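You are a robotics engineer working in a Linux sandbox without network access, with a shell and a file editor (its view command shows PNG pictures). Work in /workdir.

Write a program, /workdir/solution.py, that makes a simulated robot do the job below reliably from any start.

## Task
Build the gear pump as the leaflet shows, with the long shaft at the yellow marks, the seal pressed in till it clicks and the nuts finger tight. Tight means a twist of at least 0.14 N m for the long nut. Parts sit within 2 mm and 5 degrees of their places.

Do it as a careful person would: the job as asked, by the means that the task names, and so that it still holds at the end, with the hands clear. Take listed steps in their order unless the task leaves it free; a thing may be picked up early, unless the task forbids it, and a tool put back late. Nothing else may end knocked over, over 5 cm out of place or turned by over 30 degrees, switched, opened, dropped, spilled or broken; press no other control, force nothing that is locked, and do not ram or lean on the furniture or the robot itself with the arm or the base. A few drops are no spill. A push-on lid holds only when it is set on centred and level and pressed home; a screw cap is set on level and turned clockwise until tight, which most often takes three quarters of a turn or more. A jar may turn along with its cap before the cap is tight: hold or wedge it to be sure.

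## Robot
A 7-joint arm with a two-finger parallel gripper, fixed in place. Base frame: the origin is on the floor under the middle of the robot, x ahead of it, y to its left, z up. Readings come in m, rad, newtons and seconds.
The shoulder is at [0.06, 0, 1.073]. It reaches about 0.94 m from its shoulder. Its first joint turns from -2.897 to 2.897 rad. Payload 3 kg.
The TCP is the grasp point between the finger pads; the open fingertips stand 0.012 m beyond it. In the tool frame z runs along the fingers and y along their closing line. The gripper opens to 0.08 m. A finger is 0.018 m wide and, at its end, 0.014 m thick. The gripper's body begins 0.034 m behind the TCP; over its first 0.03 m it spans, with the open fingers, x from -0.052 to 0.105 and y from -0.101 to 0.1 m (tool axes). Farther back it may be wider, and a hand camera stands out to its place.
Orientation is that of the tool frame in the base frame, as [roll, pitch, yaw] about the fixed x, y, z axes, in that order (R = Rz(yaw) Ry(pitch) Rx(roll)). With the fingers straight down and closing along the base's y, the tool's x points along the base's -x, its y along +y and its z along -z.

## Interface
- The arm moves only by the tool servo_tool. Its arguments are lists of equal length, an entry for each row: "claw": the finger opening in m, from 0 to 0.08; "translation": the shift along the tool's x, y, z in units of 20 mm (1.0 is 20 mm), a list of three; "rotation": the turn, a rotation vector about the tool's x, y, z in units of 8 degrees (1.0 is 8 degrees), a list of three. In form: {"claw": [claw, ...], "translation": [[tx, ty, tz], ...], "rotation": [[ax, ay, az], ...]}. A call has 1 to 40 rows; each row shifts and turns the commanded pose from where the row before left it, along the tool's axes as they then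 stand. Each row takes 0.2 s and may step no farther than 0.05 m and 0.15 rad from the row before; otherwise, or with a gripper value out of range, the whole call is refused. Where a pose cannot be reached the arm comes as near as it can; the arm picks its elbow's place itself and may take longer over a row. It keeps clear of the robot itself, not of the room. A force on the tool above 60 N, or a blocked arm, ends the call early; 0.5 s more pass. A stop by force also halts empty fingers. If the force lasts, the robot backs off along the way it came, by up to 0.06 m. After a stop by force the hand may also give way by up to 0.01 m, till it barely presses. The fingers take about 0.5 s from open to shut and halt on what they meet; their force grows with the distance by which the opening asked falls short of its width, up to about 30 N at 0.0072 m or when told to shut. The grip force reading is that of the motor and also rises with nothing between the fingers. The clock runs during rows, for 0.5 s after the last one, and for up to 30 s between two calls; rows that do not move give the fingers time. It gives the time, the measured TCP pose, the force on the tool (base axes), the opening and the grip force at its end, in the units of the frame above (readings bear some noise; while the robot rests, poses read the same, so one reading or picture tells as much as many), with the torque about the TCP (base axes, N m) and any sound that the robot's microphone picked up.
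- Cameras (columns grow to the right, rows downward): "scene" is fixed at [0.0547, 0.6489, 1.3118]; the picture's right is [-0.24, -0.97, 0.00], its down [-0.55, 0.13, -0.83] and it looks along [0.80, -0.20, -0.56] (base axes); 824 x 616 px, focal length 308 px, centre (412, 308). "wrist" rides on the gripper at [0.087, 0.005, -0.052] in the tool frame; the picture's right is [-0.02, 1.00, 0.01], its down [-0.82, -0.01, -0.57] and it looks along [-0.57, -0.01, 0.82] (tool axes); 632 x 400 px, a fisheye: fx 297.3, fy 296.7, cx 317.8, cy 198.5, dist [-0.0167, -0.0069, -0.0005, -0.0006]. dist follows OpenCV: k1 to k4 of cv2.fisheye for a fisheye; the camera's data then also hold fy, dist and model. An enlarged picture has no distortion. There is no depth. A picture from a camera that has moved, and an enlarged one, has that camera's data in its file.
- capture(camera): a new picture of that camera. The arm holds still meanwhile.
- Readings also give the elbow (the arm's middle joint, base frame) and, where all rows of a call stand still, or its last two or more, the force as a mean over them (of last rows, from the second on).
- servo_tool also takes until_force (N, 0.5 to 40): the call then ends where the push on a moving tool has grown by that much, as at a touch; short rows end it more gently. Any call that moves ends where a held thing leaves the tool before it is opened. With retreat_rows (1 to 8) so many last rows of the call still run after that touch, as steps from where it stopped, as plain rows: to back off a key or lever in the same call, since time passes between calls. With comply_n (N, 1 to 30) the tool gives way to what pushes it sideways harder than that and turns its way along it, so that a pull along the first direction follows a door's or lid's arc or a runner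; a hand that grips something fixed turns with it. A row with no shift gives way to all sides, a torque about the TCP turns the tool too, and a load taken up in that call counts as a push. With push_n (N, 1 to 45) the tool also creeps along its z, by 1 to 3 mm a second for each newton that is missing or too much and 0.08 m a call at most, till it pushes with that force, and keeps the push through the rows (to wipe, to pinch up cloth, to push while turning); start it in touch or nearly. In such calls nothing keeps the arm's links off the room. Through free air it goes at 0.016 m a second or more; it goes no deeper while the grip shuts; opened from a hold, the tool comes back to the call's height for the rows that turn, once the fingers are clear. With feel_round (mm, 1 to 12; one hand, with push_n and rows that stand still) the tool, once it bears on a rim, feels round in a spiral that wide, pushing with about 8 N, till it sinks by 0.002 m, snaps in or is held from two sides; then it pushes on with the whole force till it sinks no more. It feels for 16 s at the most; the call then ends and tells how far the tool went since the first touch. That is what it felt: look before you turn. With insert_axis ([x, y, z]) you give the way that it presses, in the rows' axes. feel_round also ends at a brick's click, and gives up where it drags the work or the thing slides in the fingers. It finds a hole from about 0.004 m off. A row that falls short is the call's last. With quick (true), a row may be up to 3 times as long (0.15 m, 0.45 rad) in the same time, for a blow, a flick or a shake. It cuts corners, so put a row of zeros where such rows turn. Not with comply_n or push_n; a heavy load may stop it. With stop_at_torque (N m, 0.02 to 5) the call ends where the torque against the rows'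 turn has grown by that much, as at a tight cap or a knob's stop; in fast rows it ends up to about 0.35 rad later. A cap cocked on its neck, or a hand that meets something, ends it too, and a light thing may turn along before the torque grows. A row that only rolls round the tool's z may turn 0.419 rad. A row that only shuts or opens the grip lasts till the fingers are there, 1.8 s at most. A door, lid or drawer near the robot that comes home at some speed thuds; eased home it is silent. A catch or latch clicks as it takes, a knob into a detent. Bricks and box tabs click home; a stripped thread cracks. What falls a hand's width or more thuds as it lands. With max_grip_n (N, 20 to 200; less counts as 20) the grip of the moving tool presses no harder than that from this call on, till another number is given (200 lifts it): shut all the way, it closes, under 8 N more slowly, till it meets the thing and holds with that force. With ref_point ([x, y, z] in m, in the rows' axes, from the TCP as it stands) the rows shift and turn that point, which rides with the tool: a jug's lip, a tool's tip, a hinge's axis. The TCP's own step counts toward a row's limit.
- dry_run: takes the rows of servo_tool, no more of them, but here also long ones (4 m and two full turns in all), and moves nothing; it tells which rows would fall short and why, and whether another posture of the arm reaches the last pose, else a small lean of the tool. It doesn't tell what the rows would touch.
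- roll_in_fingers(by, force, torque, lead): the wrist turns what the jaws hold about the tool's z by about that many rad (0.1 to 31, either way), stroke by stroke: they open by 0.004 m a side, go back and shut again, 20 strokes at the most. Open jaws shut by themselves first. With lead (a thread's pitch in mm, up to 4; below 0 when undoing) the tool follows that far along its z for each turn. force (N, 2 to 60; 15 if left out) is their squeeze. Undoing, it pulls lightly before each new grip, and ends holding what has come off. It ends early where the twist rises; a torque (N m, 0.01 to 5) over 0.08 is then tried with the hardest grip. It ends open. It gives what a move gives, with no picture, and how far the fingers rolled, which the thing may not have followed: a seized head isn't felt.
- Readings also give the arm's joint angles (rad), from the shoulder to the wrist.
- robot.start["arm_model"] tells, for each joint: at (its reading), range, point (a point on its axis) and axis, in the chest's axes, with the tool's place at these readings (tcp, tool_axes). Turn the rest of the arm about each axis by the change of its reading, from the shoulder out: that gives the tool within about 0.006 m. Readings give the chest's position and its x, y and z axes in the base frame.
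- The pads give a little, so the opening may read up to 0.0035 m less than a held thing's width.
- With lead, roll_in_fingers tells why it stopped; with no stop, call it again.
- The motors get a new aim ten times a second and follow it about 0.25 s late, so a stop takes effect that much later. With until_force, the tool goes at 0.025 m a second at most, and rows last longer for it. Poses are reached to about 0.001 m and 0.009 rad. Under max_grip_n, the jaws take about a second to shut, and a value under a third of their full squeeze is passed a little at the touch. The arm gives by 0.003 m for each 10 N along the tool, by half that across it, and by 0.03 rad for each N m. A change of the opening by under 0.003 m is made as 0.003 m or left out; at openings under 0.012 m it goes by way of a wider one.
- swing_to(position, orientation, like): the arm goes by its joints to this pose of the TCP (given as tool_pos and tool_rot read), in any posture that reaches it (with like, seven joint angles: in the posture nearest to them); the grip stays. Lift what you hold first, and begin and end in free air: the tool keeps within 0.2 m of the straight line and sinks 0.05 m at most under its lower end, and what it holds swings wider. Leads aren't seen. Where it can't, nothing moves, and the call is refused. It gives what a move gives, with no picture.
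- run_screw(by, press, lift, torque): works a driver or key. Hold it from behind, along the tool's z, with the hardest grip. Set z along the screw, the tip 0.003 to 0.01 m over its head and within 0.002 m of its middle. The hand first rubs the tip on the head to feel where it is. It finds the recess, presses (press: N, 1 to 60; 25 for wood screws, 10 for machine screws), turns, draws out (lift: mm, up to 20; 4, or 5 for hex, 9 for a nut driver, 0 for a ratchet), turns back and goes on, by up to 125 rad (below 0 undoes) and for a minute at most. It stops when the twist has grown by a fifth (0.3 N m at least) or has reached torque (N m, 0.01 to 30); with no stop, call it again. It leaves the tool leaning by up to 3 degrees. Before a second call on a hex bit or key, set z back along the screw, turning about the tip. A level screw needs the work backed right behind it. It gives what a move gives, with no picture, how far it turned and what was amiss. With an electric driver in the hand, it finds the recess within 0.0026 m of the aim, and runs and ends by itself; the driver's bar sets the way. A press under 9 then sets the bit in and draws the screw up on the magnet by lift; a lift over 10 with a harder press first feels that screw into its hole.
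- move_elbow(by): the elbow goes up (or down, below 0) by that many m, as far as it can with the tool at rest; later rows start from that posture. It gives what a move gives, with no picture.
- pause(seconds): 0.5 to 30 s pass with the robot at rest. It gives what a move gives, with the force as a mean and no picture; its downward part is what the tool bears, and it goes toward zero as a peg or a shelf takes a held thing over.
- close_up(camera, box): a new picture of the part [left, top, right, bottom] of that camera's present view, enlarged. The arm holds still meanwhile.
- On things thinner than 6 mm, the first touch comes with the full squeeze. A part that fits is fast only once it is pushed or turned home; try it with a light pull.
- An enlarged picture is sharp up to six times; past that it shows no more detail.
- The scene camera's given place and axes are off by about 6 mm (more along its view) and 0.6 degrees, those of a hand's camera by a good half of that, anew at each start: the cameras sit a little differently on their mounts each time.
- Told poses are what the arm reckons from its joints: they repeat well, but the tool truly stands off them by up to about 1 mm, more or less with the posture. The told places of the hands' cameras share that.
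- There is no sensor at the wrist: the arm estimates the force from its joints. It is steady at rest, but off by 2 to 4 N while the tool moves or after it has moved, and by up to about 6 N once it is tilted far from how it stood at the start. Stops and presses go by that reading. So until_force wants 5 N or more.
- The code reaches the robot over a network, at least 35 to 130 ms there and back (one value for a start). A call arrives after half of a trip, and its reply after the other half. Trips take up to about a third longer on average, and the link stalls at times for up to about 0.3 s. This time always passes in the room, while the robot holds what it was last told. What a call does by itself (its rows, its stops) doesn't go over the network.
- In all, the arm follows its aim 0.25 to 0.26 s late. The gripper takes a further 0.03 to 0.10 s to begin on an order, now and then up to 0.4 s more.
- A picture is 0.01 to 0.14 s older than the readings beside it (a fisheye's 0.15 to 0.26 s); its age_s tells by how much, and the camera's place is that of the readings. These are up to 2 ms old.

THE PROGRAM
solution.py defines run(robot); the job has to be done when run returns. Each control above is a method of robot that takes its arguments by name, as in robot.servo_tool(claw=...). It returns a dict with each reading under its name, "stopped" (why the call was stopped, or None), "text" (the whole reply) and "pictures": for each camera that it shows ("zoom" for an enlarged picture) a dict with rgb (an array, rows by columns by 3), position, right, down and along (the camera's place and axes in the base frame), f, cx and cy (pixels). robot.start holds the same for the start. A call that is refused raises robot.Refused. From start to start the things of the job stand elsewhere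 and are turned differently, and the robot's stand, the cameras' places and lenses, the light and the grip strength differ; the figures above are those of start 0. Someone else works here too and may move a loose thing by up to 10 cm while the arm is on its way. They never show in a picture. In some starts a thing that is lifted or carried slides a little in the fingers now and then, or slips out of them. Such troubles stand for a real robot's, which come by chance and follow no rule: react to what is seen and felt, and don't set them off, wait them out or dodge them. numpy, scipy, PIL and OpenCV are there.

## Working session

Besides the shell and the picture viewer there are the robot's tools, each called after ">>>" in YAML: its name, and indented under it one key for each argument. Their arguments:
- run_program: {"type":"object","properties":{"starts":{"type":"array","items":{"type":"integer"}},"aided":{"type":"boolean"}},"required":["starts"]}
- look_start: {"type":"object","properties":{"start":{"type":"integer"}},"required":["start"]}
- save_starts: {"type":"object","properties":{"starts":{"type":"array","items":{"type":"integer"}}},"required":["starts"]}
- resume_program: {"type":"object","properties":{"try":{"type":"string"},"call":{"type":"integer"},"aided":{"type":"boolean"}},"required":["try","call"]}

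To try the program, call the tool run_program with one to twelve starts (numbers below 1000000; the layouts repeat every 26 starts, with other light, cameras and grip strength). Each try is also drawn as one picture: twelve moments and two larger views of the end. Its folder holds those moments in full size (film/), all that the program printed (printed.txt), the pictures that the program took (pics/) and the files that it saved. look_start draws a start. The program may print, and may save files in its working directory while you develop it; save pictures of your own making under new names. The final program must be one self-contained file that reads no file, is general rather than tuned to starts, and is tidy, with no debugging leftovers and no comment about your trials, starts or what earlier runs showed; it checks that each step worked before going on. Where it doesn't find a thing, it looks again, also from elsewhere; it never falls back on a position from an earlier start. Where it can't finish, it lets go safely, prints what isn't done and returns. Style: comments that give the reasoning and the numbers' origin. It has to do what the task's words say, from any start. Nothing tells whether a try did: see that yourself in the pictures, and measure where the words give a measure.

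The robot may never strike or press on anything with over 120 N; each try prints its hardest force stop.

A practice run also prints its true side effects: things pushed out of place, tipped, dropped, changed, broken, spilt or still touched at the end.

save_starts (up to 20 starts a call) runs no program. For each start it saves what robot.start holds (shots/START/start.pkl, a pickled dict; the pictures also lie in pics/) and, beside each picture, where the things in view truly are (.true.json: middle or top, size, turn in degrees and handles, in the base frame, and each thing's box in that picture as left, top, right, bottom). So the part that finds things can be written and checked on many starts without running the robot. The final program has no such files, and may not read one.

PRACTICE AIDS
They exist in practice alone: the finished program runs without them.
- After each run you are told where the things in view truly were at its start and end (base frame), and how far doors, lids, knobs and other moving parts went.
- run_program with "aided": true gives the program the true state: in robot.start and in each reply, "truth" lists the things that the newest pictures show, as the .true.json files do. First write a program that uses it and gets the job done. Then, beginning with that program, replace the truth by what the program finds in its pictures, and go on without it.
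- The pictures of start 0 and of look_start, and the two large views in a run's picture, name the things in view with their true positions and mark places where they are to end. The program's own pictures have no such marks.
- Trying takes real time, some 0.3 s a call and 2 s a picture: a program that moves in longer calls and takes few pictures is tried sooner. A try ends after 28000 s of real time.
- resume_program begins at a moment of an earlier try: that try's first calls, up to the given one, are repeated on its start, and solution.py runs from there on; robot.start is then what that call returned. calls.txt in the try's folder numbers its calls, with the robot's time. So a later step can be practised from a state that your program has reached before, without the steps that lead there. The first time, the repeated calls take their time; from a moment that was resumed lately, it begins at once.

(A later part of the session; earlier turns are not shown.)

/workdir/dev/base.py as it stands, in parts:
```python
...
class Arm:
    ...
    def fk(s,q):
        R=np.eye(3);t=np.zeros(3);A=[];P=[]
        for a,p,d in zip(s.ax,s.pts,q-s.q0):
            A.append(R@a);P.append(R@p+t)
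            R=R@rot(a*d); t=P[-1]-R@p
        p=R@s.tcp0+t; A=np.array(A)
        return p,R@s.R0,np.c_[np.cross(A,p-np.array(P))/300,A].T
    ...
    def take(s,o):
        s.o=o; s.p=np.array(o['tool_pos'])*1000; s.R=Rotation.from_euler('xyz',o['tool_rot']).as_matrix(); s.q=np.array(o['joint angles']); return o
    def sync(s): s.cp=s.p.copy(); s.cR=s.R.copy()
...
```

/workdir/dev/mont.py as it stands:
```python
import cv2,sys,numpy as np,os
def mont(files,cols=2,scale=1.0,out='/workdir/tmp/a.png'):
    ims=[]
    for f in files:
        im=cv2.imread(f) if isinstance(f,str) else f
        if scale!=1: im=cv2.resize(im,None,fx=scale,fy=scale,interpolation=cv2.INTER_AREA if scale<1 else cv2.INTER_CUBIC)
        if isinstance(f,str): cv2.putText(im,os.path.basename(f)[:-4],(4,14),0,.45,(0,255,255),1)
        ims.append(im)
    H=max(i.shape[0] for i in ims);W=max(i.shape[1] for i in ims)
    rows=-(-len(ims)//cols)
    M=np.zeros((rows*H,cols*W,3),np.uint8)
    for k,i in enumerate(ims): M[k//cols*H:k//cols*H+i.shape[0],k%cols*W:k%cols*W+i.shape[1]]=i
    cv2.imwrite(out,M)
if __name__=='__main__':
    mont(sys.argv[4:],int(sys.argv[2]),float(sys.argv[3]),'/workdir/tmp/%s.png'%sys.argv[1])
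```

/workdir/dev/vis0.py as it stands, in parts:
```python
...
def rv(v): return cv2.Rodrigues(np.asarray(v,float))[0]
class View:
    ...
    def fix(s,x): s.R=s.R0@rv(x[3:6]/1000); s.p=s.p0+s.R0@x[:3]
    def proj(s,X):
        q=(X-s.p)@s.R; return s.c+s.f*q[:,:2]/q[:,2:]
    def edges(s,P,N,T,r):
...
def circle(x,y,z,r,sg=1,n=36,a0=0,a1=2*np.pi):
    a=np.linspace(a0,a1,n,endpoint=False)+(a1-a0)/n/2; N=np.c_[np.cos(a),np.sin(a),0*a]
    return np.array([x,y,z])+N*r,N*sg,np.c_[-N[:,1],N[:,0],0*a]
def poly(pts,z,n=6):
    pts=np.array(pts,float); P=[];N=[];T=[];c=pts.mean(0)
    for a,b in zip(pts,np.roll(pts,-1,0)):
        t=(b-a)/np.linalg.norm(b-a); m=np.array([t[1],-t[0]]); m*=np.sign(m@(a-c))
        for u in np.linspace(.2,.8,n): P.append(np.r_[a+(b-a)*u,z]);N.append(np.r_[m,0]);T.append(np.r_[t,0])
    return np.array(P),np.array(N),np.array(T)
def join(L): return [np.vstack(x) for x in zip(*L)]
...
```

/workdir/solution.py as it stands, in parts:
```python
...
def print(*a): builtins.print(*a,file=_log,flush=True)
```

>>> run_program:
  starts: [117,118,119,121,122,123,124,125,126,127,128,129]
  aided: true

```text
start 117: the program ran to its end; ended at 62 s after 62 calls; force stops 0; side effects: none; picture: runs/009_start117/film.png
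truly, at the start (base frame, m): drive gear middle [0.684, 0.349, 0.787], turned -43.0 degrees; idler gear middle [0.727, 0.31, 0.776], turned -43.0 degrees; journal bush middle [0.719, 0.045, 0.754], turned -61.0 degrees; dowel pin middle [0.769, 0.27, 0.771], turned -101.0 degrees; side plate middle [0.44, 0.582, 0.757], turned -43.0 degrees; journal bush middle [0.831, 0.252, 0.754], turned -171.0 degrees; dowel pin middle [0.811, 0.231, 0.771], turned -126.0 degrees; side plate middle [0.338, 0.677, 0.757], turned -43.0 degrees; gear housing middle [0.443, 0.286, 0.757], turned 113.0 degrees; pump front cover middle [0.187, 0.47, 0.758], turned 118.0 degrees; thick washer middle [0.193, 0.545, 0.757], turned 135.0 degrees; thick washer middle [0.231, 0.51, 0.757], turned -46.0 degrees; thick washer middle [0.271, 0.474, 0.757], turned -29.0 degrees; thick washer middle [0.308, 0.44, 0.757], turned 144.0 degrees; shaft seal middle [0.786, 0.182, 0.752], turned -150.0 degrees; long nut middle [0.587, 0.221, 0.754], turned -41.0 degrees
truly, at the end (base frame, m): drive gear middle [0.684, 0.349, 0.787], turned -43.0 degrees; idler gear middle [0.727, 0.31, 0.776], turned -43.0 degrees; journal bush middle [0.719, 0.045, 0.754], turned -61.0 degrees; dowel pin middle [0.769, 0.27, 0.771], turned -101.0 degrees; side plate middle [0.44, 0.582, 0.757], turned -43.0 degrees; journal bush middle [0.831, 0.252, 0.754], turned -171.0 degrees; dowel pin middle [0.811, 0.231, 0.771], turned -126.0 degrees; side plate middle [0.338, 0.677, 0.757], turned -43.0 degrees; gear housing middle [0.443, 0.286, 0.757], turned 113.0 degrees; pump front cover middle [0.187, 0.47, 0.758], turned 118.0 degrees; thick washer middle [0.193, 0.545, 0.757], turned 135.0 degrees; thick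 washer middle [0.231, 0.51, 0.757], turned -46.0 degrees; thick washer middle [0.271, 0.474, 0.757], turned -29.0 degrees; thick washer middle [0.308, 0.44, 0.757], turned 144.0 degrees; shaft seal middle [0.786, 0.182, 0.752], turned -150.0 degrees; long nut middle [0.587, 0.221, 0.754], turned -41.0 degrees

start 118: the program ran to its end; ended at 59 s after 59 calls; force stops 0; side effects: none; picture: runs/009_start118/film.png
truly, at the start (base frame, m): drive gear middle [0.818, 0.206, 0.785], turned -51.0 degrees; idler gear middle [0.853, 0.163, 0.774], turned -51.0 degrees; journal bush middle [0.87, 0.008, 0.753], turned 116.0 degrees; dowel pin middle [0.888, 0.12, 0.77], turned 69.0 degrees; side plate middle [0.619, 0.46, 0.756], turned -51.0 degrees; journal bush middle [0.618, 0.039, 0.746], turned 48.0 degrees; side plate middle [0.535, 0.563, 0.756], turned -51.0 degrees; gear housing middle [0.692, 0.132, 0.756], turned 81.0 degrees; pump front cover middle [0.334, 0.392, 0.756], turned -17.0 degrees; thick washer middle [0.38, 0.458, 0.756], turned -70.0 degrees; thick washer middle [0.413, 0.419, 0.756], turned -40.0 degrees; thick washer middle [0.443, 0.381, 0.756], turned 134.0 degrees; thick washer middle [0.476, 0.34, 0.756], turned -43.0 degrees; shaft seal middle [0.844, 0.087, 0.752], turned 10.0 degrees; long nut middle [0.607, 0.124, 0.754], turned -73.0 degrees; long nut middle [0.7, -0.003, 0.754], turned 124.0 degrees
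truly, at the end (base frame, m): drive gear middle [0.818, 0.206, 0.785], turned -51.0 degrees; idler gear middle [0.853, 0.163, 0.774], turned -51.0 degrees; journal bush middle [0.87, 0.008, 0.753], turned 116.0 degrees; dowel pin middle [0.888, 0.12, 0.77], turned 69.0 degrees; side plate middle [0.619, 0.46, 0.756], turned -51.0 degrees; journal bush middle [0.618, 0.039, 0.746], turned 48.0 degrees; dowel pin middle [0.928, 0.101, 0.77], turned -169.0 degrees; side plate middle [0.535, 0.563, 0.756], turned -51.0 degrees; gear housing middle [0.692, 0.132, 0.756], turned 81.0 degrees; pump front cover middle [0.334, 0.392, 0.756], turned -17.0 degrees; thick washer middle [0.38, 0.458, 0.756], turned -70.0 degrees; thick washer middle [0.413, 0.419, 0.756], turned -40.0 degrees; thick washer middle [0.443, 0.381, 0.756], turned 134.0 degrees; thick washer middle [0.476, 0.34, 0.756], turned -43.0 degrees; shaft seal middle [0.844, 0.087, 0.752], turned 10.0 degrees; long nut middle [0.607, 0.124, 0.754], turned -73.0 degrees

start 119: the program ran to its end; ended at 65 s after 62 calls; force stops 0; side effects: none; picture: runs/009_start119/film.png
truly, at the start (base frame, m): drive gear middle [0.724, 0.29, 0.79], turned -41.0 degrees; idler gear middle [0.764, 0.254, 0.78], turned -41.0 degrees; journal bush middle [0.615, 0.107, 0.759], turned -138.0 degrees; dowel pin middle [0.805, 0.219, 0.775], turned -41.0 degrees; side plate middle [0.492, 0.499, 0.762], turned -41.0 degrees; journal bush middle [0.808, 0.18, 0.759], turned 138.0 degrees; dowel pin middle [0.838, 0.165, 0.775], turned 153.0 degrees; side plate middle [0.395, 0.584, 0.762], turned -41.0 degrees; gear housing middle [0.414, 0.433, 0.762], turned 143.0 degrees; pump front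 cover middle [0.496, 0.304, 0.763], turned -146.0 degrees; thick washer middle [0.266, 0.458, 0.762], turned 130.0 degrees; thick washer middle [0.302, 0.428, 0.762], turned 135.0 degrees; thick washer middle [0.338, 0.395, 0.762], turned 136.0 degrees; thick washer middle [0.374, 0.363, 0.762], turned 121.0 degrees; shaft seal middle [0.797, 0.084, 0.758], turned -78.0 degrees; long nut middle [0.693, 0.136, 0.759], turned -60.0 degrees
truly, at the end (base frame, m): drive gear middle [0.724, 0.29, 0.79], turned -41.0 degrees; idler gear middle [0.764, 0.254, 0.78], turned -41.0 degrees; journal bush middle [0.615, 0.107, 0.759], turned -138.0 degrees; dowel pin middle [0.805, 0.219, 0.775], turned -41.0 degrees; side plate middle [0.492, 0.499, 0.762], turned -41.0 degrees; journal bush middle [0.808, 0.18, 0.759], turned 138.0 degrees; dowel pin middle [0.838, 0.165, 0.775], turned 153.0 degrees; side plate middle [0.395, 0.584, 0.762], turned -41.0 degrees; gear housing middle [0.414, 0.433, 0.762], turned 143.0 degrees; pump front cover middle [0.496, 0.304, 0.763], turned -146.0 degrees; shaft seal middle [0.797, 0.084, 0.758], turned -78.0 degrees; long nut middle [0.618, 0.232, 0.759], turned 136.0 degrees; long nut middle [0.693, 0.136, 0.759], turned -60.0 degrees; long nut middle [0.686, 0.045, 0.759], turned -81.0 degrees; long nut middle [0.794, 0.047, 0.759], turned -10.0 degrees; gear pump board middle [0.553, 0.323, 0.758], turned -41.0 degrees

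start 121: the program ran to its end; ended at 59 s after 62 calls; force stops 0; side effects: none; picture: runs/009_start121/film.png
truly, at the start (base frame, m): drive gear middle [0.764, -0.303, 0.794], turned -88.0 degrees; idler gear middle [0.765, -0.359, 0.782], turned -88.0 degrees; journal bush middle [0.631, -0.339, 0.761], turned 152.0 degrees; dowel pin middle [0.767, -0.415, 0.778], turned -134.0 degrees; side plate middle [0.759, 0.026, 0.764], turned -88.0 degrees; journal bush middle [0.621, -0.154, 0.761], turned 105.0 degrees; dowel pin middle [0.769, -0.472, 0.778], turned 170.0 degrees; side plate middle [0.755, 0.162, 0.764], turned -88.0 degrees; gear housing middle [0.519, -0.025, 0.764], turned 96.0 degrees; pump front cover middle [0.507, 0.187, 0.765], turned -91.0 degrees; thick washer middle [0.566, 0.172, 0.764], turned -76.0 degrees; thick washer middle [0.566, 0.122, 0.764], turned -109.0 degrees; thick washer middle [0.568, 0.07, 0.764], turned 98.0 degrees; thick washer middle [0.569, 0.018, 0.764], turned 96.0 degrees; shaft seal middle [0.66, -0.455, 0.759], turned 71.0 degrees; long nut middle [0.609, -0.183, 0.761], turned -169.0 degrees
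truly, at the end (base frame, m): drive gear middle [0.764, -0.303, 0.794], turned -88.0 degrees; idler gear middle [0.765, -0.359, 0.782], turned -88.0 degrees; journal bush middle [0.631, -0.339, 0.761], turned 152.0 degrees; dowel pin middle [0.767, -0.415, 0.778], turned -134.0 degrees; side plate middle [0.759, 0.026, 0.764], turned -88.0 degrees; journal bush middle [0.621, -0.154, 0.761], turned 105.0 degrees; dowel pin middle [0.769, -0.472, 0.778], turned 170.0 degrees; side plate middle [0.755, 0.162, 0.764], turned -88.0 degrees; gear housing middle [0.519, -0.025, 0.764], turned 96.0 degrees; pump front cover middle [0.507, 0.187, 0.765], turned -91.0 degrees; thick washer middle [0.566, 0.172, 0.764], turned -76.0 degrees; thick washer middle [0.566, 0.122, 0.764], turned -109.0 degrees; thick washer middle [0.568, 0.07, 0.764], turned 98.0 degrees; shaft seal middle [0.66, -0.455, 0.759], turned 71.0 degrees; long nut middle [0.609, -0.183, 0.761], turned -169.0 degrees; long nut middle [0.535, -0.32, 0.761], turned -66.0 degrees

start 122: the program ran to its end; ended at 60 s after 62 calls; force stops 0; side effects: none; picture: runs/009_start122/film.png
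truly, at the start (base frame, m): drive gear middle [0.774, 0.327, 0.784], turned -40.0 degrees; idler gear middle [0.817, 0.291, 0.772], turned -40.0 degrees; journal bush middle [0.537, 0.34, 0.751], turned 180.0 degrees; dowel pin middle [0.86, 0.255, 0.768], turned 77.0 degrees; side plate middle [0.524, 0.541, 0.754], turned -40.0 degrees; journal bush middle [0.642, 0.251, 0.751], turned -153.0 degrees; dowel pin middle [0.879, 0.213, 0.768], turned -104.0 degrees; side plate middle [0.42, 0.629, 0.754], turned -40.0 degrees; gear housing middle [0.29, 0.394, 0.753], turned 44.0 degrees; pump front cover middle [0.3, 0.588, 0.755], turned 50.0 degrees; thick washer middle [0.286, 0.491, 0.754], turned -61.0 degrees; thick washer middle [0.326, 0.458, 0.754], turned -50.0 degrees; thick washer middle [0.366, 0.428, 0.754], turned -19.0 degrees; thick washer middle [0.403, 0.396, 0.754], turned -35.0 degrees; shaft seal middle [0.799, 0.085, 0.749], turned -126.0 degrees; long nut middle [0.585, 0.224, 0.751], turned 95.0 degrees
truly, at the end (base frame, m): drive gear middle [0.774, 0.327, 0.784], turned -40.0 degrees; idler gear middle [0.817, 0.291, 0.772], turned -40.0 degrees; journal bush middle [0.537, 0.34, 0.751], turned 180.0 degrees; dowel pin middle [0.86, 0.255, 0.768], turned 77.0 degrees; side plate middle [0.524, 0.541, 0.754], turned -40.0 degrees; journal bush middle [0.642, 0.251, 0.751], turned -153.0 degrees; dowel pin middle [0.879, 0.213, 0.768], turned -104.0 degrees; side plate middle [0.42, 0.629, 0.754], turned -40.0 degrees; gear housing middle [0.29, 0.394, 0.753], turned 44.0 degrees; pump front cover middle [0.3, 0.588, 0.755], turned 50.0 degrees; shaft seal middle [0.799, 0.085, 0.749], turned -126.0 degrees; long nut middle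 [0.585, 0.224, 0.751], turned 95.0 degrees; long nut middle [0.697, 0.127, 0.751], turned 13.0 degrees; long nut middle [0.733, 0.06, 0.751], turned 176.0 degrees; long nut middle [0.786, 0.007, 0.751], turned 140.0 degrees; gear pump board middle [0.593, 0.358, 0.75], turned -40.0 degrees

start 123: the program ran to its end; ended at 65 s after 62 calls; force stops 0; side effects: none; picture: runs/009_start123/film.png
truly, at the start (base frame, m): drive gear middle [0.715, 0.259, 0.788], turned -49.0 degrees; idler gear middle [0.75, 0.218, 0.778], turned -49.0 degrees; journal bush middle [0.43, 0.238, 0.757], turned -140.0 degrees; dowel pin middle [0.784, 0.151, 0.773], turned -55.0 degrees; side plate middle [0.512, 0.5, 0.76], turned -49.0 degrees; journal bush middle [0.475, 0.186, 0.757], turned 32.0 degrees; side plate middle [0.426, 0.599, 0.76], turned -49.0 degrees; gear housing middle [0.26, 0.594, 0.757], turned -51.0 degrees; pump front cover middle [0.386, 0.291, 0.761], turned -6.0 degrees; thick washer middle [0.28, 0.49, 0.76], turned -40.0 degrees; thick washer middle [0.311, 0.455, 0.76], turned -64.0 degrees; thick washer middle [0.343, 0.416, 0.76], turned 120.0 degrees; thick washer middle [0.375, 0.38, 0.76], turned 131.0 degrees; shaft seal middle [0.764, 0.128, 0.755], turned 0.0 degrees; long nut middle [0.655, -0.026, 0.757], turned 50.0 degrees
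truly, at the end (base frame, m): drive gear middle [0.715, 0.259, 0.788], turned -49.0 degrees; idler gear middle [0.75, 0.218, 0.778], turned -49.0 degrees; journal bush middle [0.43, 0.238, 0.757], turned -140.0 degrees; dowel pin middle [0.784, 0.151, 0.773], turned -55.0 degrees; side plate middle [0.512, 0.5, 0.76], turned -49.0 degrees; journal bush middle [0.475, 0.186, 0.757], turned 32.0 degrees; dowel pin middle [0.834, 0.149, 0.773], turned 156.0 degrees; side plate middle [0.426, 0.599, 0.76], turned -49.0 degrees; gear housing middle [0.26, 0.594, 0.757], turned -51.0 degrees; pump front cover middle [0.386, 0.291, 0.761], turned -6.0 degrees; thick washer middle [0.311, 0.455, 0.76], turned -64.0 degrees; thick washer middle [0.343, 0.416, 0.76], turned 120.0 degrees; thick washer middle [0.375, 0.38, 0.76], turned 131.0 degrees; shaft seal middle [0.764, 0.128, 0.755], turned 0.0 degrees; long nut middle [0.571, 0.175, 0.757], turned 130.0 degrees; long nut middle [0.688, 0.097, 0.757], turned -61.0 degrees

start 124: the program ran to its end; ended at 62 s after 62 calls; force stops 0; side effects: none; picture: runs/009_start124/film.png
truly, at the start (base frame, m): drive gear middle [0.763, 0.248, 0.788], turned -45.0 degrees; idler gear middle [0.803, 0.207, 0.776], turned -45.0 degrees; journal bush middle [0.64, 0.003, 0.75], turned -109.0 degrees; dowel pin middle [0.829, 0.153, 0.772], turned 54.0 degrees; side plate middle [0.534, 0.486, 0.758], turned -45.0 degrees; journal bush middle [0.459, 0.228, 0.755], turned 33.0 degrees; dowel pin middle [0.883, 0.127, 0.772], turned -10.0 degrees; side plate middle [0.437, 0.583, 0.758], turned -45.0 degrees; gear housing middle [0.552, 0.27, 0.758], turned 93.0 degrees; pump front cover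 middle [0.301, 0.571, 0.758], turned -137.0 degrees; thick washer middle [0.293, 0.459, 0.758], turned -49.0 degrees; thick washer middle [0.327, 0.423, 0.758], turned 138.0 degrees; thick washer middle [0.363, 0.387, 0.758], turned 148.0 degrees; thick washer middle [0.399, 0.349, 0.758], turned 126.0 degrees; shaft seal middle [0.845, 0.114, 0.753], turned 45.0 degrees; long nut middle [0.599, 0.076, 0.755], turned -79.0 degrees
truly, at the end (base frame, m): drive gear middle [0.763, 0.248, 0.788], turned -45.0 degrees; idler gear middle [0.803, 0.207, 0.776], turned -45.0 degrees; journal bush middle [0.64, 0.003, 0.75], turned -109.0 degrees; dowel pin middle [0.829, 0.153, 0.772], turned 54.0 degrees; side plate middle [0.534, 0.486, 0.758], turned -45.0 degrees; journal bush middle [0.459, 0.228, 0.755], turned 33.0 degrees; dowel pin middle [0.883, 0.127, 0.772], turned -10.0 degrees; side plate middle [0.437, 0.583, 0.758], turned -45.0 degrees; gear housing middle [0.552, 0.27, 0.758], turned 93.0 degrees; pump front cover middle [0.301, 0.571, 0.758], turned -137.0 degrees; shaft seal middle [0.845, 0.114, 0.753], turned 45.0 degrees; long nut middle [0.599, 0.076, 0.755], turned -79.0 degrees; long nut middle [0.698, 0.004, 0.755], turned 33.0 degrees; long nut middle [0.744, -0.002, 0.755], turned -17.0 degrees; long nut middle [0.819, -0.05, 0.747], turned 171.0 degrees; gear pump board middle [0.585, 0.295, 0.754], turned -45.0 degrees

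start 125: the program ran to its end; ended at 65 s after 62 calls; force stops 0; side effects: none; picture: runs/009_start125/film.png
truly, at the start (base frame, m): drive gear middle [0.753, 0.31, 0.79], turned -48.0 degrees; idler gear middle [0.79, 0.269, 0.779], turned -48.0 degrees; journal bush middle [0.625, 0.104, 0.758], turned -149.0 degrees; dowel pin middle [0.827, 0.228, 0.775], turned 1.0 degrees; side plate middle [0.544, 0.553, 0.761], turned -48.0 degrees; journal bush middle [0.562, 0.269, 0.758], turned 107.0 degrees; dowel pin middle [0.863, 0.187, 0.775], turned 75.0 degrees; side plate middle [0.456, 0.653, 0.761], turned -48.0 degrees; gear housing middle [0.469, 0.299, 0.761], turned 166.0 degrees; pump front cover middle [0.382, 0.548, 0.762], turned -44.0 degrees; thick washer middle [0.405, 0.429, 0.761], turned -64.0 degrees; shaft seal middle [0.83, 0.08, 0.757], turned 55.0 degrees; long nut middle [0.613, 0.183, 0.758], turned 73.0 degrees; long nut middle [0.716, 0.149, 0.758], turned -4.0 degrees; long nut middle [0.68, 0.11, 0.758], turned -171.0 degrees; long nut middle [0.651, 0.043, 0.751], turned -6.0 degrees
truly, at the end (base frame, m): drive gear middle [0.753, 0.31, 0.79], turned -48.0 degrees; idler gear middle [0.79, 0.269, 0.779], turned -48.0 degrees; journal bush middle [0.625, 0.104, 0.758], turned -149.0 degrees; dowel pin middle [0.827, 0.228, 0.775], turned 1.0 degrees; side plate middle [0.544, 0.553, 0.761], turned -48.0 degrees; journal bush middle [0.562, 0.269, 0.758], turned 107.0 degrees; dowel pin middle [0.863, 0.187, 0.775], turned 75.0 degrees; side plate middle [0.456, 0.653, 0.761], turned -48.0 degrees; gear housing middle [0.469, 0.299, 0.761], turned 166.0 degrees; pump front cover middle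 [0.382, 0.548, 0.762], turned -44.0 degrees; thick washer middle [0.307, 0.539, 0.761], turned 118.0 degrees; thick washer middle [0.34, 0.504, 0.761], turned 129.0 degrees; thick washer middle [0.373, 0.465, 0.761], turned 115.0 degrees; thick washer middle [0.405, 0.429, 0.761], turned -64.0 degrees; shaft seal middle [0.83, 0.08, 0.757], turned 55.0 degrees; long nut middle [0.613, 0.183, 0.758], turned 73.0 degrees

start 126: the program ran to its end; ended at 57 s after 59 calls; force stops 0; side effects: none; picture: runs/009_start126/film.png
truly, at the start (base frame, m): drive gear middle [0.799, 0.14, 0.787], turned -50.0 degrees; idler gear middle [0.711, 0.041, 0.774], turned 171.0 degrees; journal bush middle [0.567, 0.083, 0.754], turned 178.0 degrees; dowel pin middle [0.872, 0.052, 0.771], turned 157.0 degrees; side plate middle [0.587, 0.402, 0.757], turned -50.0 degrees; journal bush middle [0.707, 0.124, 0.754], turned 72.0 degrees; dowel pin middle [0.919, 0.025, 0.771], turned 158.0 degrees; side plate middle [0.498, 0.509, 0.757], turned -50.0 degrees; gear housing middle [0.565, 0.243, 0.757], turned 131.0 degrees; pump front cover middle [0.319, 0.329, 0.758], turned 139.0 degrees; thick washer middle [0.34, 0.396, 0.757], turned -49.0 degrees; thick washer middle [0.374, 0.355, 0.757], turned -39.0 degrees; thick washer middle [0.405, 0.317, 0.757], turned 118.0 degrees; thick washer middle [0.439, 0.278, 0.757], turned -71.0 degrees; shaft seal middle [0.835, -0.098, 0.752], turned 6.0 degrees; long nut middle [0.607, 0.043, 0.754], turned 47.0 degrees
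truly, at the end (base frame, m): drive gear middle [0.799, 0.14, 0.787], turned -50.0 degrees; idler gear middle [0.711, 0.041, 0.774], turned 171.0 degrees; journal bush middle [0.567, 0.083, 0.754], turned 178.0 degrees; dowel pin middle [0.872, 0.052, 0.771], turned 157.0 degrees; side plate middle [0.587, 0.402, 0.757], turned -50.0 degrees; journal bush middle [0.707, 0.124, 0.754], turned 72.0 degrees; dowel pin middle [0.919, 0.025, 0.771], turned 158.0 degrees; side plate middle [0.498, 0.509, 0.757], turned -50.0 degrees; gear housing middle [0.565, 0.243, 0.757], turned 131.0 degrees; pump front cover middle [0.319, 0.329, 0.758], turned 139.0 degrees; shaft seal middle [0.835, -0.098, 0.752], turned 6.0 degrees; long nut middle [0.607, 0.043, 0.754], turned 47.0 degrees; long nut middle [0.653, -0.037, 0.754], turned 115.0 degrees; long nut middle [0.697, -0.113, 0.754], turned -128.0 degrees; long nut middle [0.773, -0.123, 0.754], turned 133.0 degrees; gear pump board middle [0.622, 0.204, 0.753], turned -50.0 degrees

start 127: the program ran to its end; ended at 61 s after 62 calls; force stops 0; side effects: none; picture: runs/009_start127/film.png
truly, at the start (base frame, m): drive gear middle [0.68, 0.341, 0.792], turned -45.0 degrees; idler gear middle [0.719, 0.302, 0.781], turned -45.0 degrees; journal bush middle [0.625, 0.121, 0.76], turned -102.0 degrees; dowel pin middle [0.758, 0.262, 0.776], turned 130.0 degrees; side plate middle [0.457, 0.573, 0.763], turned -45.0 degrees; journal bush middle [0.811, 0.202, 0.76], turned 104.0 degrees; dowel pin middle [0.797, 0.223, 0.776], turned -40.0 degrees; side plate middle [0.363, 0.668, 0.763], turned -45.0 degrees; gear housing middle [0.37, 0.375, 0.763], turned 156.0 degrees; pump front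 cover middle [0.202, 0.61, 0.764], turned 40.0 degrees; thick washer middle [0.222, 0.548, 0.763], turned 130.0 degrees; thick washer middle [0.255, 0.513, 0.763], turned -49.0 degrees; thick washer middle [0.292, 0.478, 0.763], turned -44.0 degrees; thick washer middle [0.327, 0.443, 0.763], turned 127.0 degrees; shaft seal middle [0.758, 0.137, 0.758], turned -157.0 degrees; long nut middle [0.517, 0.262, 0.76], turned -11.0 degrees
truly, at the end (base frame, m): drive gear middle [0.68, 0.341, 0.792], turned -45.0 degrees; idler gear middle [0.719, 0.302, 0.781], turned -45.0 degrees; journal bush middle [0.625, 0.121, 0.76], turned -102.0 degrees; dowel pin middle [0.758, 0.262, 0.776], turned 130.0 degrees; side plate middle [0.457, 0.573, 0.763], turned -45.0 degrees; journal bush middle [0.811, 0.202, 0.76], turned 104.0 degrees; dowel pin middle [0.797, 0.223, 0.776], turned -40.0 degrees; side plate middle [0.363, 0.668, 0.763], turned -45.0 degrees; gear housing middle [0.37, 0.375, 0.763], turned 156.0 degrees; pump front cover middle [0.202, 0.61, 0.764], turned 40.0 degrees; thick washer middle [0.222, 0.548, 0.763], turned 130.0 degrees; thick washer middle [0.255, 0.513, 0.763], turned -49.0 degrees; thick washer middle [0.292, 0.478, 0.763], turned -44.0 degrees; thick washer middle [0.327, 0.443, 0.763], turned 127.0 degrees; shaft seal middle [0.758, 0.137, 0.758], turned -157.0 degrees; long nut middle [0.517, 0.262, 0.76], turned -11.0 degrees

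start 128: the program ran to its end; ended at 61 s after 62 calls; force stops 0; side effects: none; picture: runs/009_start128/film.png
truly, at the start (base frame, m): drive gear middle [0.682, 0.319, 0.789], turned -47.0 degrees; idler gear middle [0.719, 0.279, 0.778], turned -47.0 degrees; journal bush middle [0.335, 0.361, 0.758], turned 25.0 degrees; dowel pin middle [0.755, 0.24, 0.774], turned -47.0 degrees; side plate middle [0.473, 0.554, 0.761], turned -47.0 degrees; journal bush middle [0.709, 0.002, 0.75], turned 40.0 degrees; dowel pin middle [0.808, 0.187, 0.774], turned 57.0 degrees; side plate middle [0.385, 0.65, 0.761], turned -47.0 degrees; gear housing middle [0.458, 0.347, 0.761], turned 60.0 degrees; pump front cover middle [0.348, 0.299, 0.759], turned 24.0 degrees; thick washer middle [0.242, 0.538, 0.761], turned -51.0 degrees; thick washer middle [0.275, 0.501, 0.761], turned -36.0 degrees; thick washer middle [0.306, 0.467, 0.761], turned -58.0 degrees; thick washer middle [0.34, 0.431, 0.761], turned -46.0 degrees; shaft seal middle [0.742, 0.193, 0.756], turned -136.0 degrees; long nut middle [0.48, 0.163, 0.75], turned -45.0 degrees
truly, at the end (base frame, m): drive gear middle [0.682, 0.319, 0.789], turned -47.0 degrees; idler gear middle [0.719, 0.279, 0.778], turned -47.0 degrees; journal bush middle [0.335, 0.361, 0.758], turned 25.0 degrees; dowel pin middle [0.755, 0.24, 0.774], turned -47.0 degrees; side plate middle [0.473, 0.554, 0.761], turned -47.0 degrees; journal bush middle [0.709, 0.002, 0.75], turned 40.0 degrees; dowel pin middle [0.808, 0.187, 0.774], turned 57.0 degrees; side plate middle [0.385, 0.65, 0.761], turned -47.0 degrees; gear housing middle [0.458, 0.347, 0.761], turned 60.0 degrees; pump front cover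 middle [0.348, 0.299, 0.759], turned 24.0 degrees; thick washer middle [0.242, 0.538, 0.761], turned -51.0 degrees; thick washer middle [0.275, 0.501, 0.761], turned -36.0 degrees; thick washer middle [0.306, 0.467, 0.761], turned -58.0 degrees; thick washer middle [0.34, 0.431, 0.761], turned -46.0 degrees; shaft seal middle [0.742, 0.193, 0.756], turned -136.0 degrees; long nut middle [0.48, 0.163, 0.75], turned -45.0 degrees

start 129: the program ran to its end; ended at 64 s after 62 calls; force stops 0; side effects: none; picture: runs/009_start129/film.png
truly, at the start (base frame, m): drive gear middle [0.718, 0.255, 0.789], turned -46.0 degrees; idler gear middle [0.756, 0.215, 0.778], turned -46.0 degrees; journal bush middle [0.669, 0.118, 0.757], turned -2.0 degrees; dowel pin middle [0.804, 0.196, 0.773], turned 103.0 degrees; side plate middle [0.497, 0.493, 0.76], turned -46.0 degrees; journal bush middle [0.571, 0.194, 0.757], turned 56.0 degrees; dowel pin middle [0.833, 0.134, 0.773], turned 126.0 degrees; side plate middle [0.404, 0.59, 0.76], turned -46.0 degrees; gear housing middle [0.475, 0.137, 0.758], turned -96.0 degrees; pump front cover middle [0.306, 0.627, 0.758], turned 50.0 degrees; thick washer middle [0.258, 0.47, 0.76], turned 143.0 degrees; thick washer middle [0.294, 0.435, 0.76], turned 114.0 degrees; thick washer middle [0.328, 0.398, 0.76], turned 103.0 degrees; thick washer middle [0.361, 0.362, 0.76], turned 135.0 degrees; shaft seal middle [0.763, 0.049, 0.755], turned -66.0 degrees; long nut middle [0.57, 0.082, 0.757], turned 107.0 degrees
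truly, at the end (base frame, m): drive gear middle [0.718, 0.255, 0.789], turned -46.0 degrees; idler gear middle [0.756, 0.215, 0.778], turned -46.0 degrees; journal bush middle [0.669, 0.118, 0.757], turned -2.0 degrees; dowel pin middle [0.804, 0.196, 0.773], turned 103.0 degrees; side plate middle [0.497, 0.493, 0.76], turned -46.0 degrees; journal bush middle [0.571, 0.194, 0.757], turned 56.0 degrees; dowel pin middle [0.833, 0.134, 0.773], turned 126.0 degrees; side plate middle [0.404, 0.59, 0.76], turned -46.0 degrees; gear housing middle [0.475, 0.137, 0.758], turned -96.0 degrees; pump front cover middle [0.306, 0.627, 0.758], turned 50.0 degrees; thick washer middle [0.258, 0.47, 0.76], turned 143.0 degrees; thick washer middle [0.294, 0.435, 0.76], turned 114.0 degrees; thick washer middle [0.328, 0.398, 0.76], turned 103.0 degrees; thick washer middle [0.361, 0.362, 0.76], turned 135.0 degrees; shaft seal middle [0.763, 0.049, 0.755], turned -66.0 degrees; long nut middle [0.57, 0.082, 0.757], turned 107.0 degrees
```

```bash
cd /workdir; cat > tmp/ba2.py <<'E'
import sys,pickle,glob; sys.path.insert(0,'dev')
from vis0 import *; from mont import mont
import base
np.set_printoptions(precision=2,suppress=True,linewidth=200)
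def model():
    L=[]
    for a in(1,-1):
        L.append(circle(a*13.5,0,0,9.9,-1,48)); L.append(circle(0,a*21.5,0,4.85,-1))
        for b in(1,-1):
            L.append(circle(a*42,b*19,62.5,3.0,1,24))
            t=np.arange(6)*np.pi/3
            L.append(poly(np.c_[a*69+5.5*np.cos(t),b*49+5.5*np.sin(t)],-24.65,3))
    L.append(poly([(-26.2,-54.1),(-.8,-54.1),(-13.5,-34.8)],-25.7,12))
    L.append(poly([(-75.1,-16.2),(-75.1,16.2),(-54.8,0)],-25.7,12))
    return join(L)
P,N,T=model()
class Fake: pass
for fn in sorted(glob.glob('runs/00[789]*/cal.pkl')):
    C=pickle.load(open(fn,'rb'));J=C['J'];M=C['M'];s0=C['s']
    rb=Fake();rb.start=C['start'];arm=base.Arm(rb)
    D=[d for d in C['D'] if d['tag']=='jig']
    for d in D: d['pic']['rgb']=cv2.imdecode(d['pic']['png'],1)
    V=[View(d['pic']) for d in D]
    def place(x,P,s=s0): return J+x[:3]+P*s@(rv(x[3:6]/1000)@M).T
    E=[]
    for v in V:
        best=[]
        for dx in range(-9,10,2):
          for dy in range(-9,10,2):
            x=np.r_[v.R@[dx,dy,0],0,0,0]
            a=v.proj(place(x,P-N*1.2)).astype(np.float32);b=v.proj(place(x,P+N*1.2)).astype(np.float32)
            sm=lambda a:cv2.remap(v.g,a[None,:,0],a[None,:,1],1,borderMode=1)
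            best.append(((sm(a)-sm(b)).clip(-40,40).sum(),x))
        x=max(best,key=lambda b:b[0])[1]
        for r in (10,6,4,3,2):
            e=v.edges(place(x,P),N@M.T,T@M.T,r)
            x=least_squares(lambda x:np.r_[((v.proj(place(x,P))-e[0])*e[1]).sum(1)[e[2]],x[3:]*.03],x,loss='cauchy',f_scale=r/8).x
        E.append((v.proj(place(x,P))[::9],x))
    Js=[]
    for d,v in zip(D,V):
        p,R,Jac=arm.fk(np.array(d['o']['joint angles'])); Js.append(np.r_[Jac[:3]*300+np.cross(Jac[3:].T,v.p0-p).T,Jac[3:]])
    out='%s s0 %.3f'%(fn[9:17],s0)
    for name in 'ABC':
        def f(z):
            out=[]
            for v,e,Jc in zip(V,E,Js):
                v.fix(z[7:13])
                if name=='B': d=Jc@z[13:20]/1000; v.p=v.p+d[:3]; v.R=rv(d[3:])@v.R
                if name=='C': v.p=v.p+z[13:22].reshape(3,3)@(v.p0-J)/1000
                out.append((v.proj(place(z[:6],P[::9],z[6]/100))-e[0]).ravel()*200/v.f)
            return np.r_[np.concatenate(out),z[7:13]*.01,z[13:]*.02]
        r=least_squares(f,np.r_[np.zeros(6),s0*100,np.zeros(15)]);z=r.x
        out+=' |%s rms %.3f s %.3f'%(name,r.fun[:-15].std(),z[6]/100)
        if name=='B': out+=' dq %s'%z[14:19]
        if name=='A': out+=' J %s'%(M.T@z[:3]); pickle.dump(dict(z=z,J=J+z[:3],R=rv(z[3:6]/1000)@M,s=z[6]/100),open(fn.replace('cal.','fix.'),'wb'))
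    print(out)
E
time python3 tmp/ba2.py
```

```text
start5/c s0 0.970 |A rms 0.105 s 0.970 J [ 0.28 -0.9  -0.75] |B rms 0.078 s 0.969 dq [-4.2   0.88  1.68 -0.23 -1.06] |C rms 0.088 s 0.971
start104 s0 0.999 |A rms 0.312 s 0.999 J [ 0.68 -0.46 -0.87] |B rms 0.072 s 0.997 dq [-1.93  2.42  0.8  -3.56  0.18] |C rms 0.177 s 0.999
start105 s0 0.998 |A rms 0.103 s 0.998 J [-0.52 -0.61 -0.71] |B rms 0.072 s 0.999 dq [-0.03 -4.97 -0.36  0.05  0.16] |C rms 0.092 s 0.999
start106 s0 0.970 |A rms 0.098 s 0.972 J [-0.09 -0.52 -0.02] |B rms 0.073 s 0.972 dq [ 3.57 -1.62 -1.24 -0.48  0.85] |C rms 0.067 s 0.970
start107 s0 0.935 |A rms 0.173 s 0.935 J [ 0.02 -1.22 -2.48] |B rms 0.070 s 0.935 dq [-1.33  3.63 -1.87 -0.37  1.46] |C rms 0.140 s 0.933
start108 s0 0.986 |A rms 0.142 s 0.988 J [-0.7  -1.08 -1.31] |B rms 0.060 s 0.987 dq [-1.29 -1.31  1.37  1.36 -2.36] |C rms 0.077 s 0.987
start110 s0 0.960 |A rms 0.096 s 0.958 J [ 0.22 -0.81 -0.72] |B rms 0.079 s 0.959 dq [ 2.12  2.13 -1.68  0.18  0.1 ] |C rms 0.079 s 0.960
start111 s0 0.974 |A rms 0.108 s 0.975 J [-0.34 -0.68  0.51] |B rms 0.080 s 0.974 dq [ 1.82 -2.12 -0.37 -0.09 -0.78] |C rms 0.065 s 0.974
start112 s0 0.940 |A rms 0.105 s 0.939 J [-0.26 -0.97 -0.16] |B rms 0.056 s 0.941 dq [ 3.52  0.68 -3.1   0.77  1.05] |C rms 0.057 s 0.940
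start113 s0 0.994 |A rms 0.117 s 0.994 J [-0.3  -0.92  0.21] |B rms 0.096 s 0.993 dq [ 3.95 -0.93 -0.17  1.05 -0.97] |C rms 0.092 s 0.994
start114 s0 0.976 |A rms 0.115 s 0.977 J [-0.11 -0.13 -0.43] |B rms 0.090 s 0.976 dq [-2.34 -0.9   0.12 -0.65  0.77] |C rms 0.075 s 0.975
start115 s0 0.988 |A rms 0.127 s 0.986 J [-0.28 -0.36 -0.24] |B rms 0.108 s 0.987 dq [-0.26  0.06 -1.71 -0.63  0.45] |C rms 0.103 s 0.988
start116 s0 0.940 |A rms 0.089 s 0.939 J [ 0.24 -0.17  0.13] |B rms 0.074 s 0.938 dq [-2.87  2.07  1.04  0.19 -0.5 ] |C rms 0.068 s 0.940
start117 s0 0.997 |A rms 0.131 s 0.998 J [ 0.46 -0.25 -0.35] |B rms 0.107 s 0.997 dq [ 4.57 -0.52 -1.83 -0.11 -0.46] |C rms 0.072 s 0.998
start118 s0 0.953 |A rms 0.112 s 0.957 J [ 0.46 -0.07 -0.  ] |B rms 0.083 s 0.956 dq [ 0.9  -0.2  -1.97 -0.91  1.83] |C rms 0.056 s 0.958
start119 s0 0.923 |A rms 0.170 s 0.923 J [-0.4  -1.3  -0.21] |B rms 0.078 s 0.924 dq [ 2.12 -0.23 -3.87  1.41 -0.05] |C rms 0.105 s 0.926
start121 s0 0.973 |A rms 0.126 s 0.975 J [-0.84 -0.3  -0.04] |B rms 0.077 s 0.976 dq [ 3.43  1.34  0.42 -0.98 -0.35] |C rms 0.093 s 0.974
start122 s0 0.973 |A rms 0.099 s 0.976 J [-0.35 -0.42  0.34] |B rms 0.073 s 0.977 dq [-0.78  1.91 -0.96 -0.29  0.44] |C rms 0.071 s 0.975
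start123 s0 0.934 |A rms 0.106 s 0.933 J [-0.41 -0.51  0.32] |B rms 0.090 s 0.933 dq [ 0.5   0.51  0.09 -0.59 -0.27] |C rms 0.081 s 0.933
start124 s0 0.978 |A rms 0.141 s 0.978 J [-0.35 -1.13 -0.25] |B rms 0.102 s 0.978 dq [-1.89  1.98 -0.9  -1.27  0.83] |C rms 0.094 s 0.978
start125 s0 0.949 |A rms 0.117 s 0.951 J [-0.29 -0.05  0.55] |B rms 0.104 s 0.952 dq [ 1.39  1.19 -0.12  0.43  0.32] |C rms 0.064 s 0.951
start126 s0 0.996 |A rms 0.088 s 0.995 J [-0.37 -0.26  1.5 ] |B rms 0.070 s 0.995 dq [ 5.45 -0.66 -0.95  0.09 -0.44] |C rms 0.045 s 0.996
start127 s0 0.953 |A rms 0.099 s 0.955 J [ 0.09 -0.37  0.19] |B rms 0.076 s 0.956 dq [ 5.78 -3.12 -2.56  0.57  0.43] |C rms 0.054 s 0.954
start128 s0 0.930 |A rms 0.098 s 0.931 J [-0.36  0.04  0.22] |B rms 0.084 s 0.930 dq [-2.53 -0.01  1.26 -0.06 -0.79] |C rms 0.064 s 0.929
start129 s0 0.961 |A rms 0.094 s 0.958 J [ 0.17 -0.99 -0.54] |B rms 0.074 s 0.959 dq [-1.81  0.47  0.8   0.57 -0.59] |C rms 0.055 s 0.960
real	0m14.181s
user	0m21.180s
sys	0m0.128s
```

```bash
cd /workdir; cat > dev/data.py <<'E'
import sys,pickle,glob; sys.path.insert(0,'/workdir/dev')
from vis0 import *
from mont import mont
def load(fn):
    C=pickle.load(open(fn,'rb'));F=pickle.load(open(fn.replace('cal.','fix.'),'rb'))
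    for d in C['D']:
        d['pic']['rgb']=cv2.imdecode(d['pic']['png'],1); d['v']=View(d['pic']); d['v'].fix(F['z'][7:13])
    return C,F
FN={int(f.split('start')[1].split('/')[0])%26:f for f in sorted(glob.glob('/workdir/runs/00[789]*/cal.pkl'))}
def ortho(v,F,us,vs,z):
    U,W=np.meshgrid(us,vs); X=F['J']+np.c_[U.ravel(),W.ravel(),U.ravel()*0+z]*F['s']@F['R'].T
    m=v.proj(X).reshape(*U.shape,2).astype(np.float32)
    d=np.linalg.norm((X-v.p)[:,:2],axis=1).reshape(U.shape); d[((m<0)|(m>631)).any(2)]=1e9; d[m[...,1]>530]+=500
    return cv2.remap(v.pic['rgb'],m[...,0],m[...,1],1)[...,::-1],d
E
cat > tmp/o.py <<'E'
import sys; sys.path.insert(0,'dev')
from data import *
ims=[]
for k in sorted(FN):
    C,F=load(FN[k])
    L=[ortho(d['v'],F,np.arange(-520,520,1.65),np.arange(220,-360,-1.65),-42) for d in C['D'] if d['tag']=='survey']
    i=np.argmin([l[1] for l in L],0); im=np.take_along_axis(np.array([l[0] for l in L]),i[None,...,None],0)[0].copy()
    cv2.putText(im,str(k),(5,25),0,1,(0,0,255),2); ims.append(im)
    print(k,end=' ')
    for t in C['T']:
        p=F['R'].T@(np.array(t['centre'])*1000-F['J'])/F['s']; r=np.hypot(t['centre'][0]-.06,t['centre'][1])
        if t['tilt'] or r>.8: print('%s(%d,%d r%d t%d)'%(t['name'][:6],p[0],p[1],r*1000,t['tilt']),end=' ')
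        if k==5 and t['size'][0]>.11: print(t,p)
    print('nuts',sum(t['name']=='long nut' for t in C['T']))
mont(ims[:13]+ims[-2:],3,1,'tmp/a.png')
E
python3 tmp/o.py
```

```text
0 drive (162,6 r805 t0) idler (220,6 r821 t0) dowel (295,-14 r828 t0) side p(-175,12 r801 t0) dowel (335,5 r863 t0) side p(-315,14 r839 t0) nuts 1
1 nuts 1
2 dowel (278,7 r800 t0) dowel (335,7 r834 t0) pump f(-406,-34 r635 t12) nuts 1
3 nuts 1
4 drive (163,7 r809 t0) dowel (275,-16 r833 t0) dowel (337,7 r884 t0) shaft (335,-64 r822 t0) nuts 1
5 drive (162,6 r816 t0) idler (220,7 r839 t0) dowel (277,-15 r844 t0) dowel (336,7 r891 t0) pump f(-411,-127 r684 t7) nuts 1
6 pump f(-78,-263 r406 t7) nuts 1
7 drive (163,7 r806 t0) idler (221,7 r828 t0) dowel (279,7 r854 t0) dowel (329,-16 r859 t0) nuts 1
8 drive (163,7 r811 t0) idler (221,7 r833 t0) dowel (279,8 r859 t0) dowel (317,-12 r862 t0) pump f(-418,-233 r568 t10) nuts 1
9 idler (221,7 r809 t0) dowel (265,-12 r806 t0) side p(-314,11 r814 t0) dowel (337,7 r854 t0) nuts 2
10 idler (220,6 r802 t0) dowel (279,5 r822 t0) journa(-53,84 r832 t0) dowel (347,-16 r831 t0) side p(-314,12 r802 t0) shaft (397,-34 r840 t0) nuts 1
11 idler (221,6 r815 t0) dowel (279,7 r838 t0) journa(346,-52 r817 t0) dowel (337,7 r864 t0) nuts 1
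12 dowel (360,-3 r830 t0) journa(282,37 r818 t0) nuts 2
13 journa(336,35 r811 t0) nuts 1
14 idler (220,6 r809 t0) journa(357,-81 r810 t0) dowel (278,6 r836 t0) pump f(-307,-264 r478 t7) dowel (319,26 r873 t0) nuts 2
15 nuts 2
17 dowel (278,6 r819 t0) dowel (337,6 r851 t0) nuts 1
18 idler (220,7 r811 t0) dowel (277,7 r839 t0) dowel (320,-13 r846 t0) gear h(-261,-257 r456 t7) nuts 1
19 gear h(-427,-125 r626 t6) nuts 2
20 journa(252,-258 r580 t30) dowel (337,6 r832 t0) pump f(-404,-94 r619 t15) nuts 1
21 dowel (278,7 r800 t0) dowel (336,7 r824 t0) nuts 4
22 dowel (278,6 r813 t0) dowel (329,25 r859 t0) nuts 1
23 nuts 1
24 pump f(-63,-272 r415 t6) long n(139,-267 r450 t90) nuts 1
25 gear h(76,-260 r437 t7) pump f(-414,-34 r673 t10) nuts 1
```

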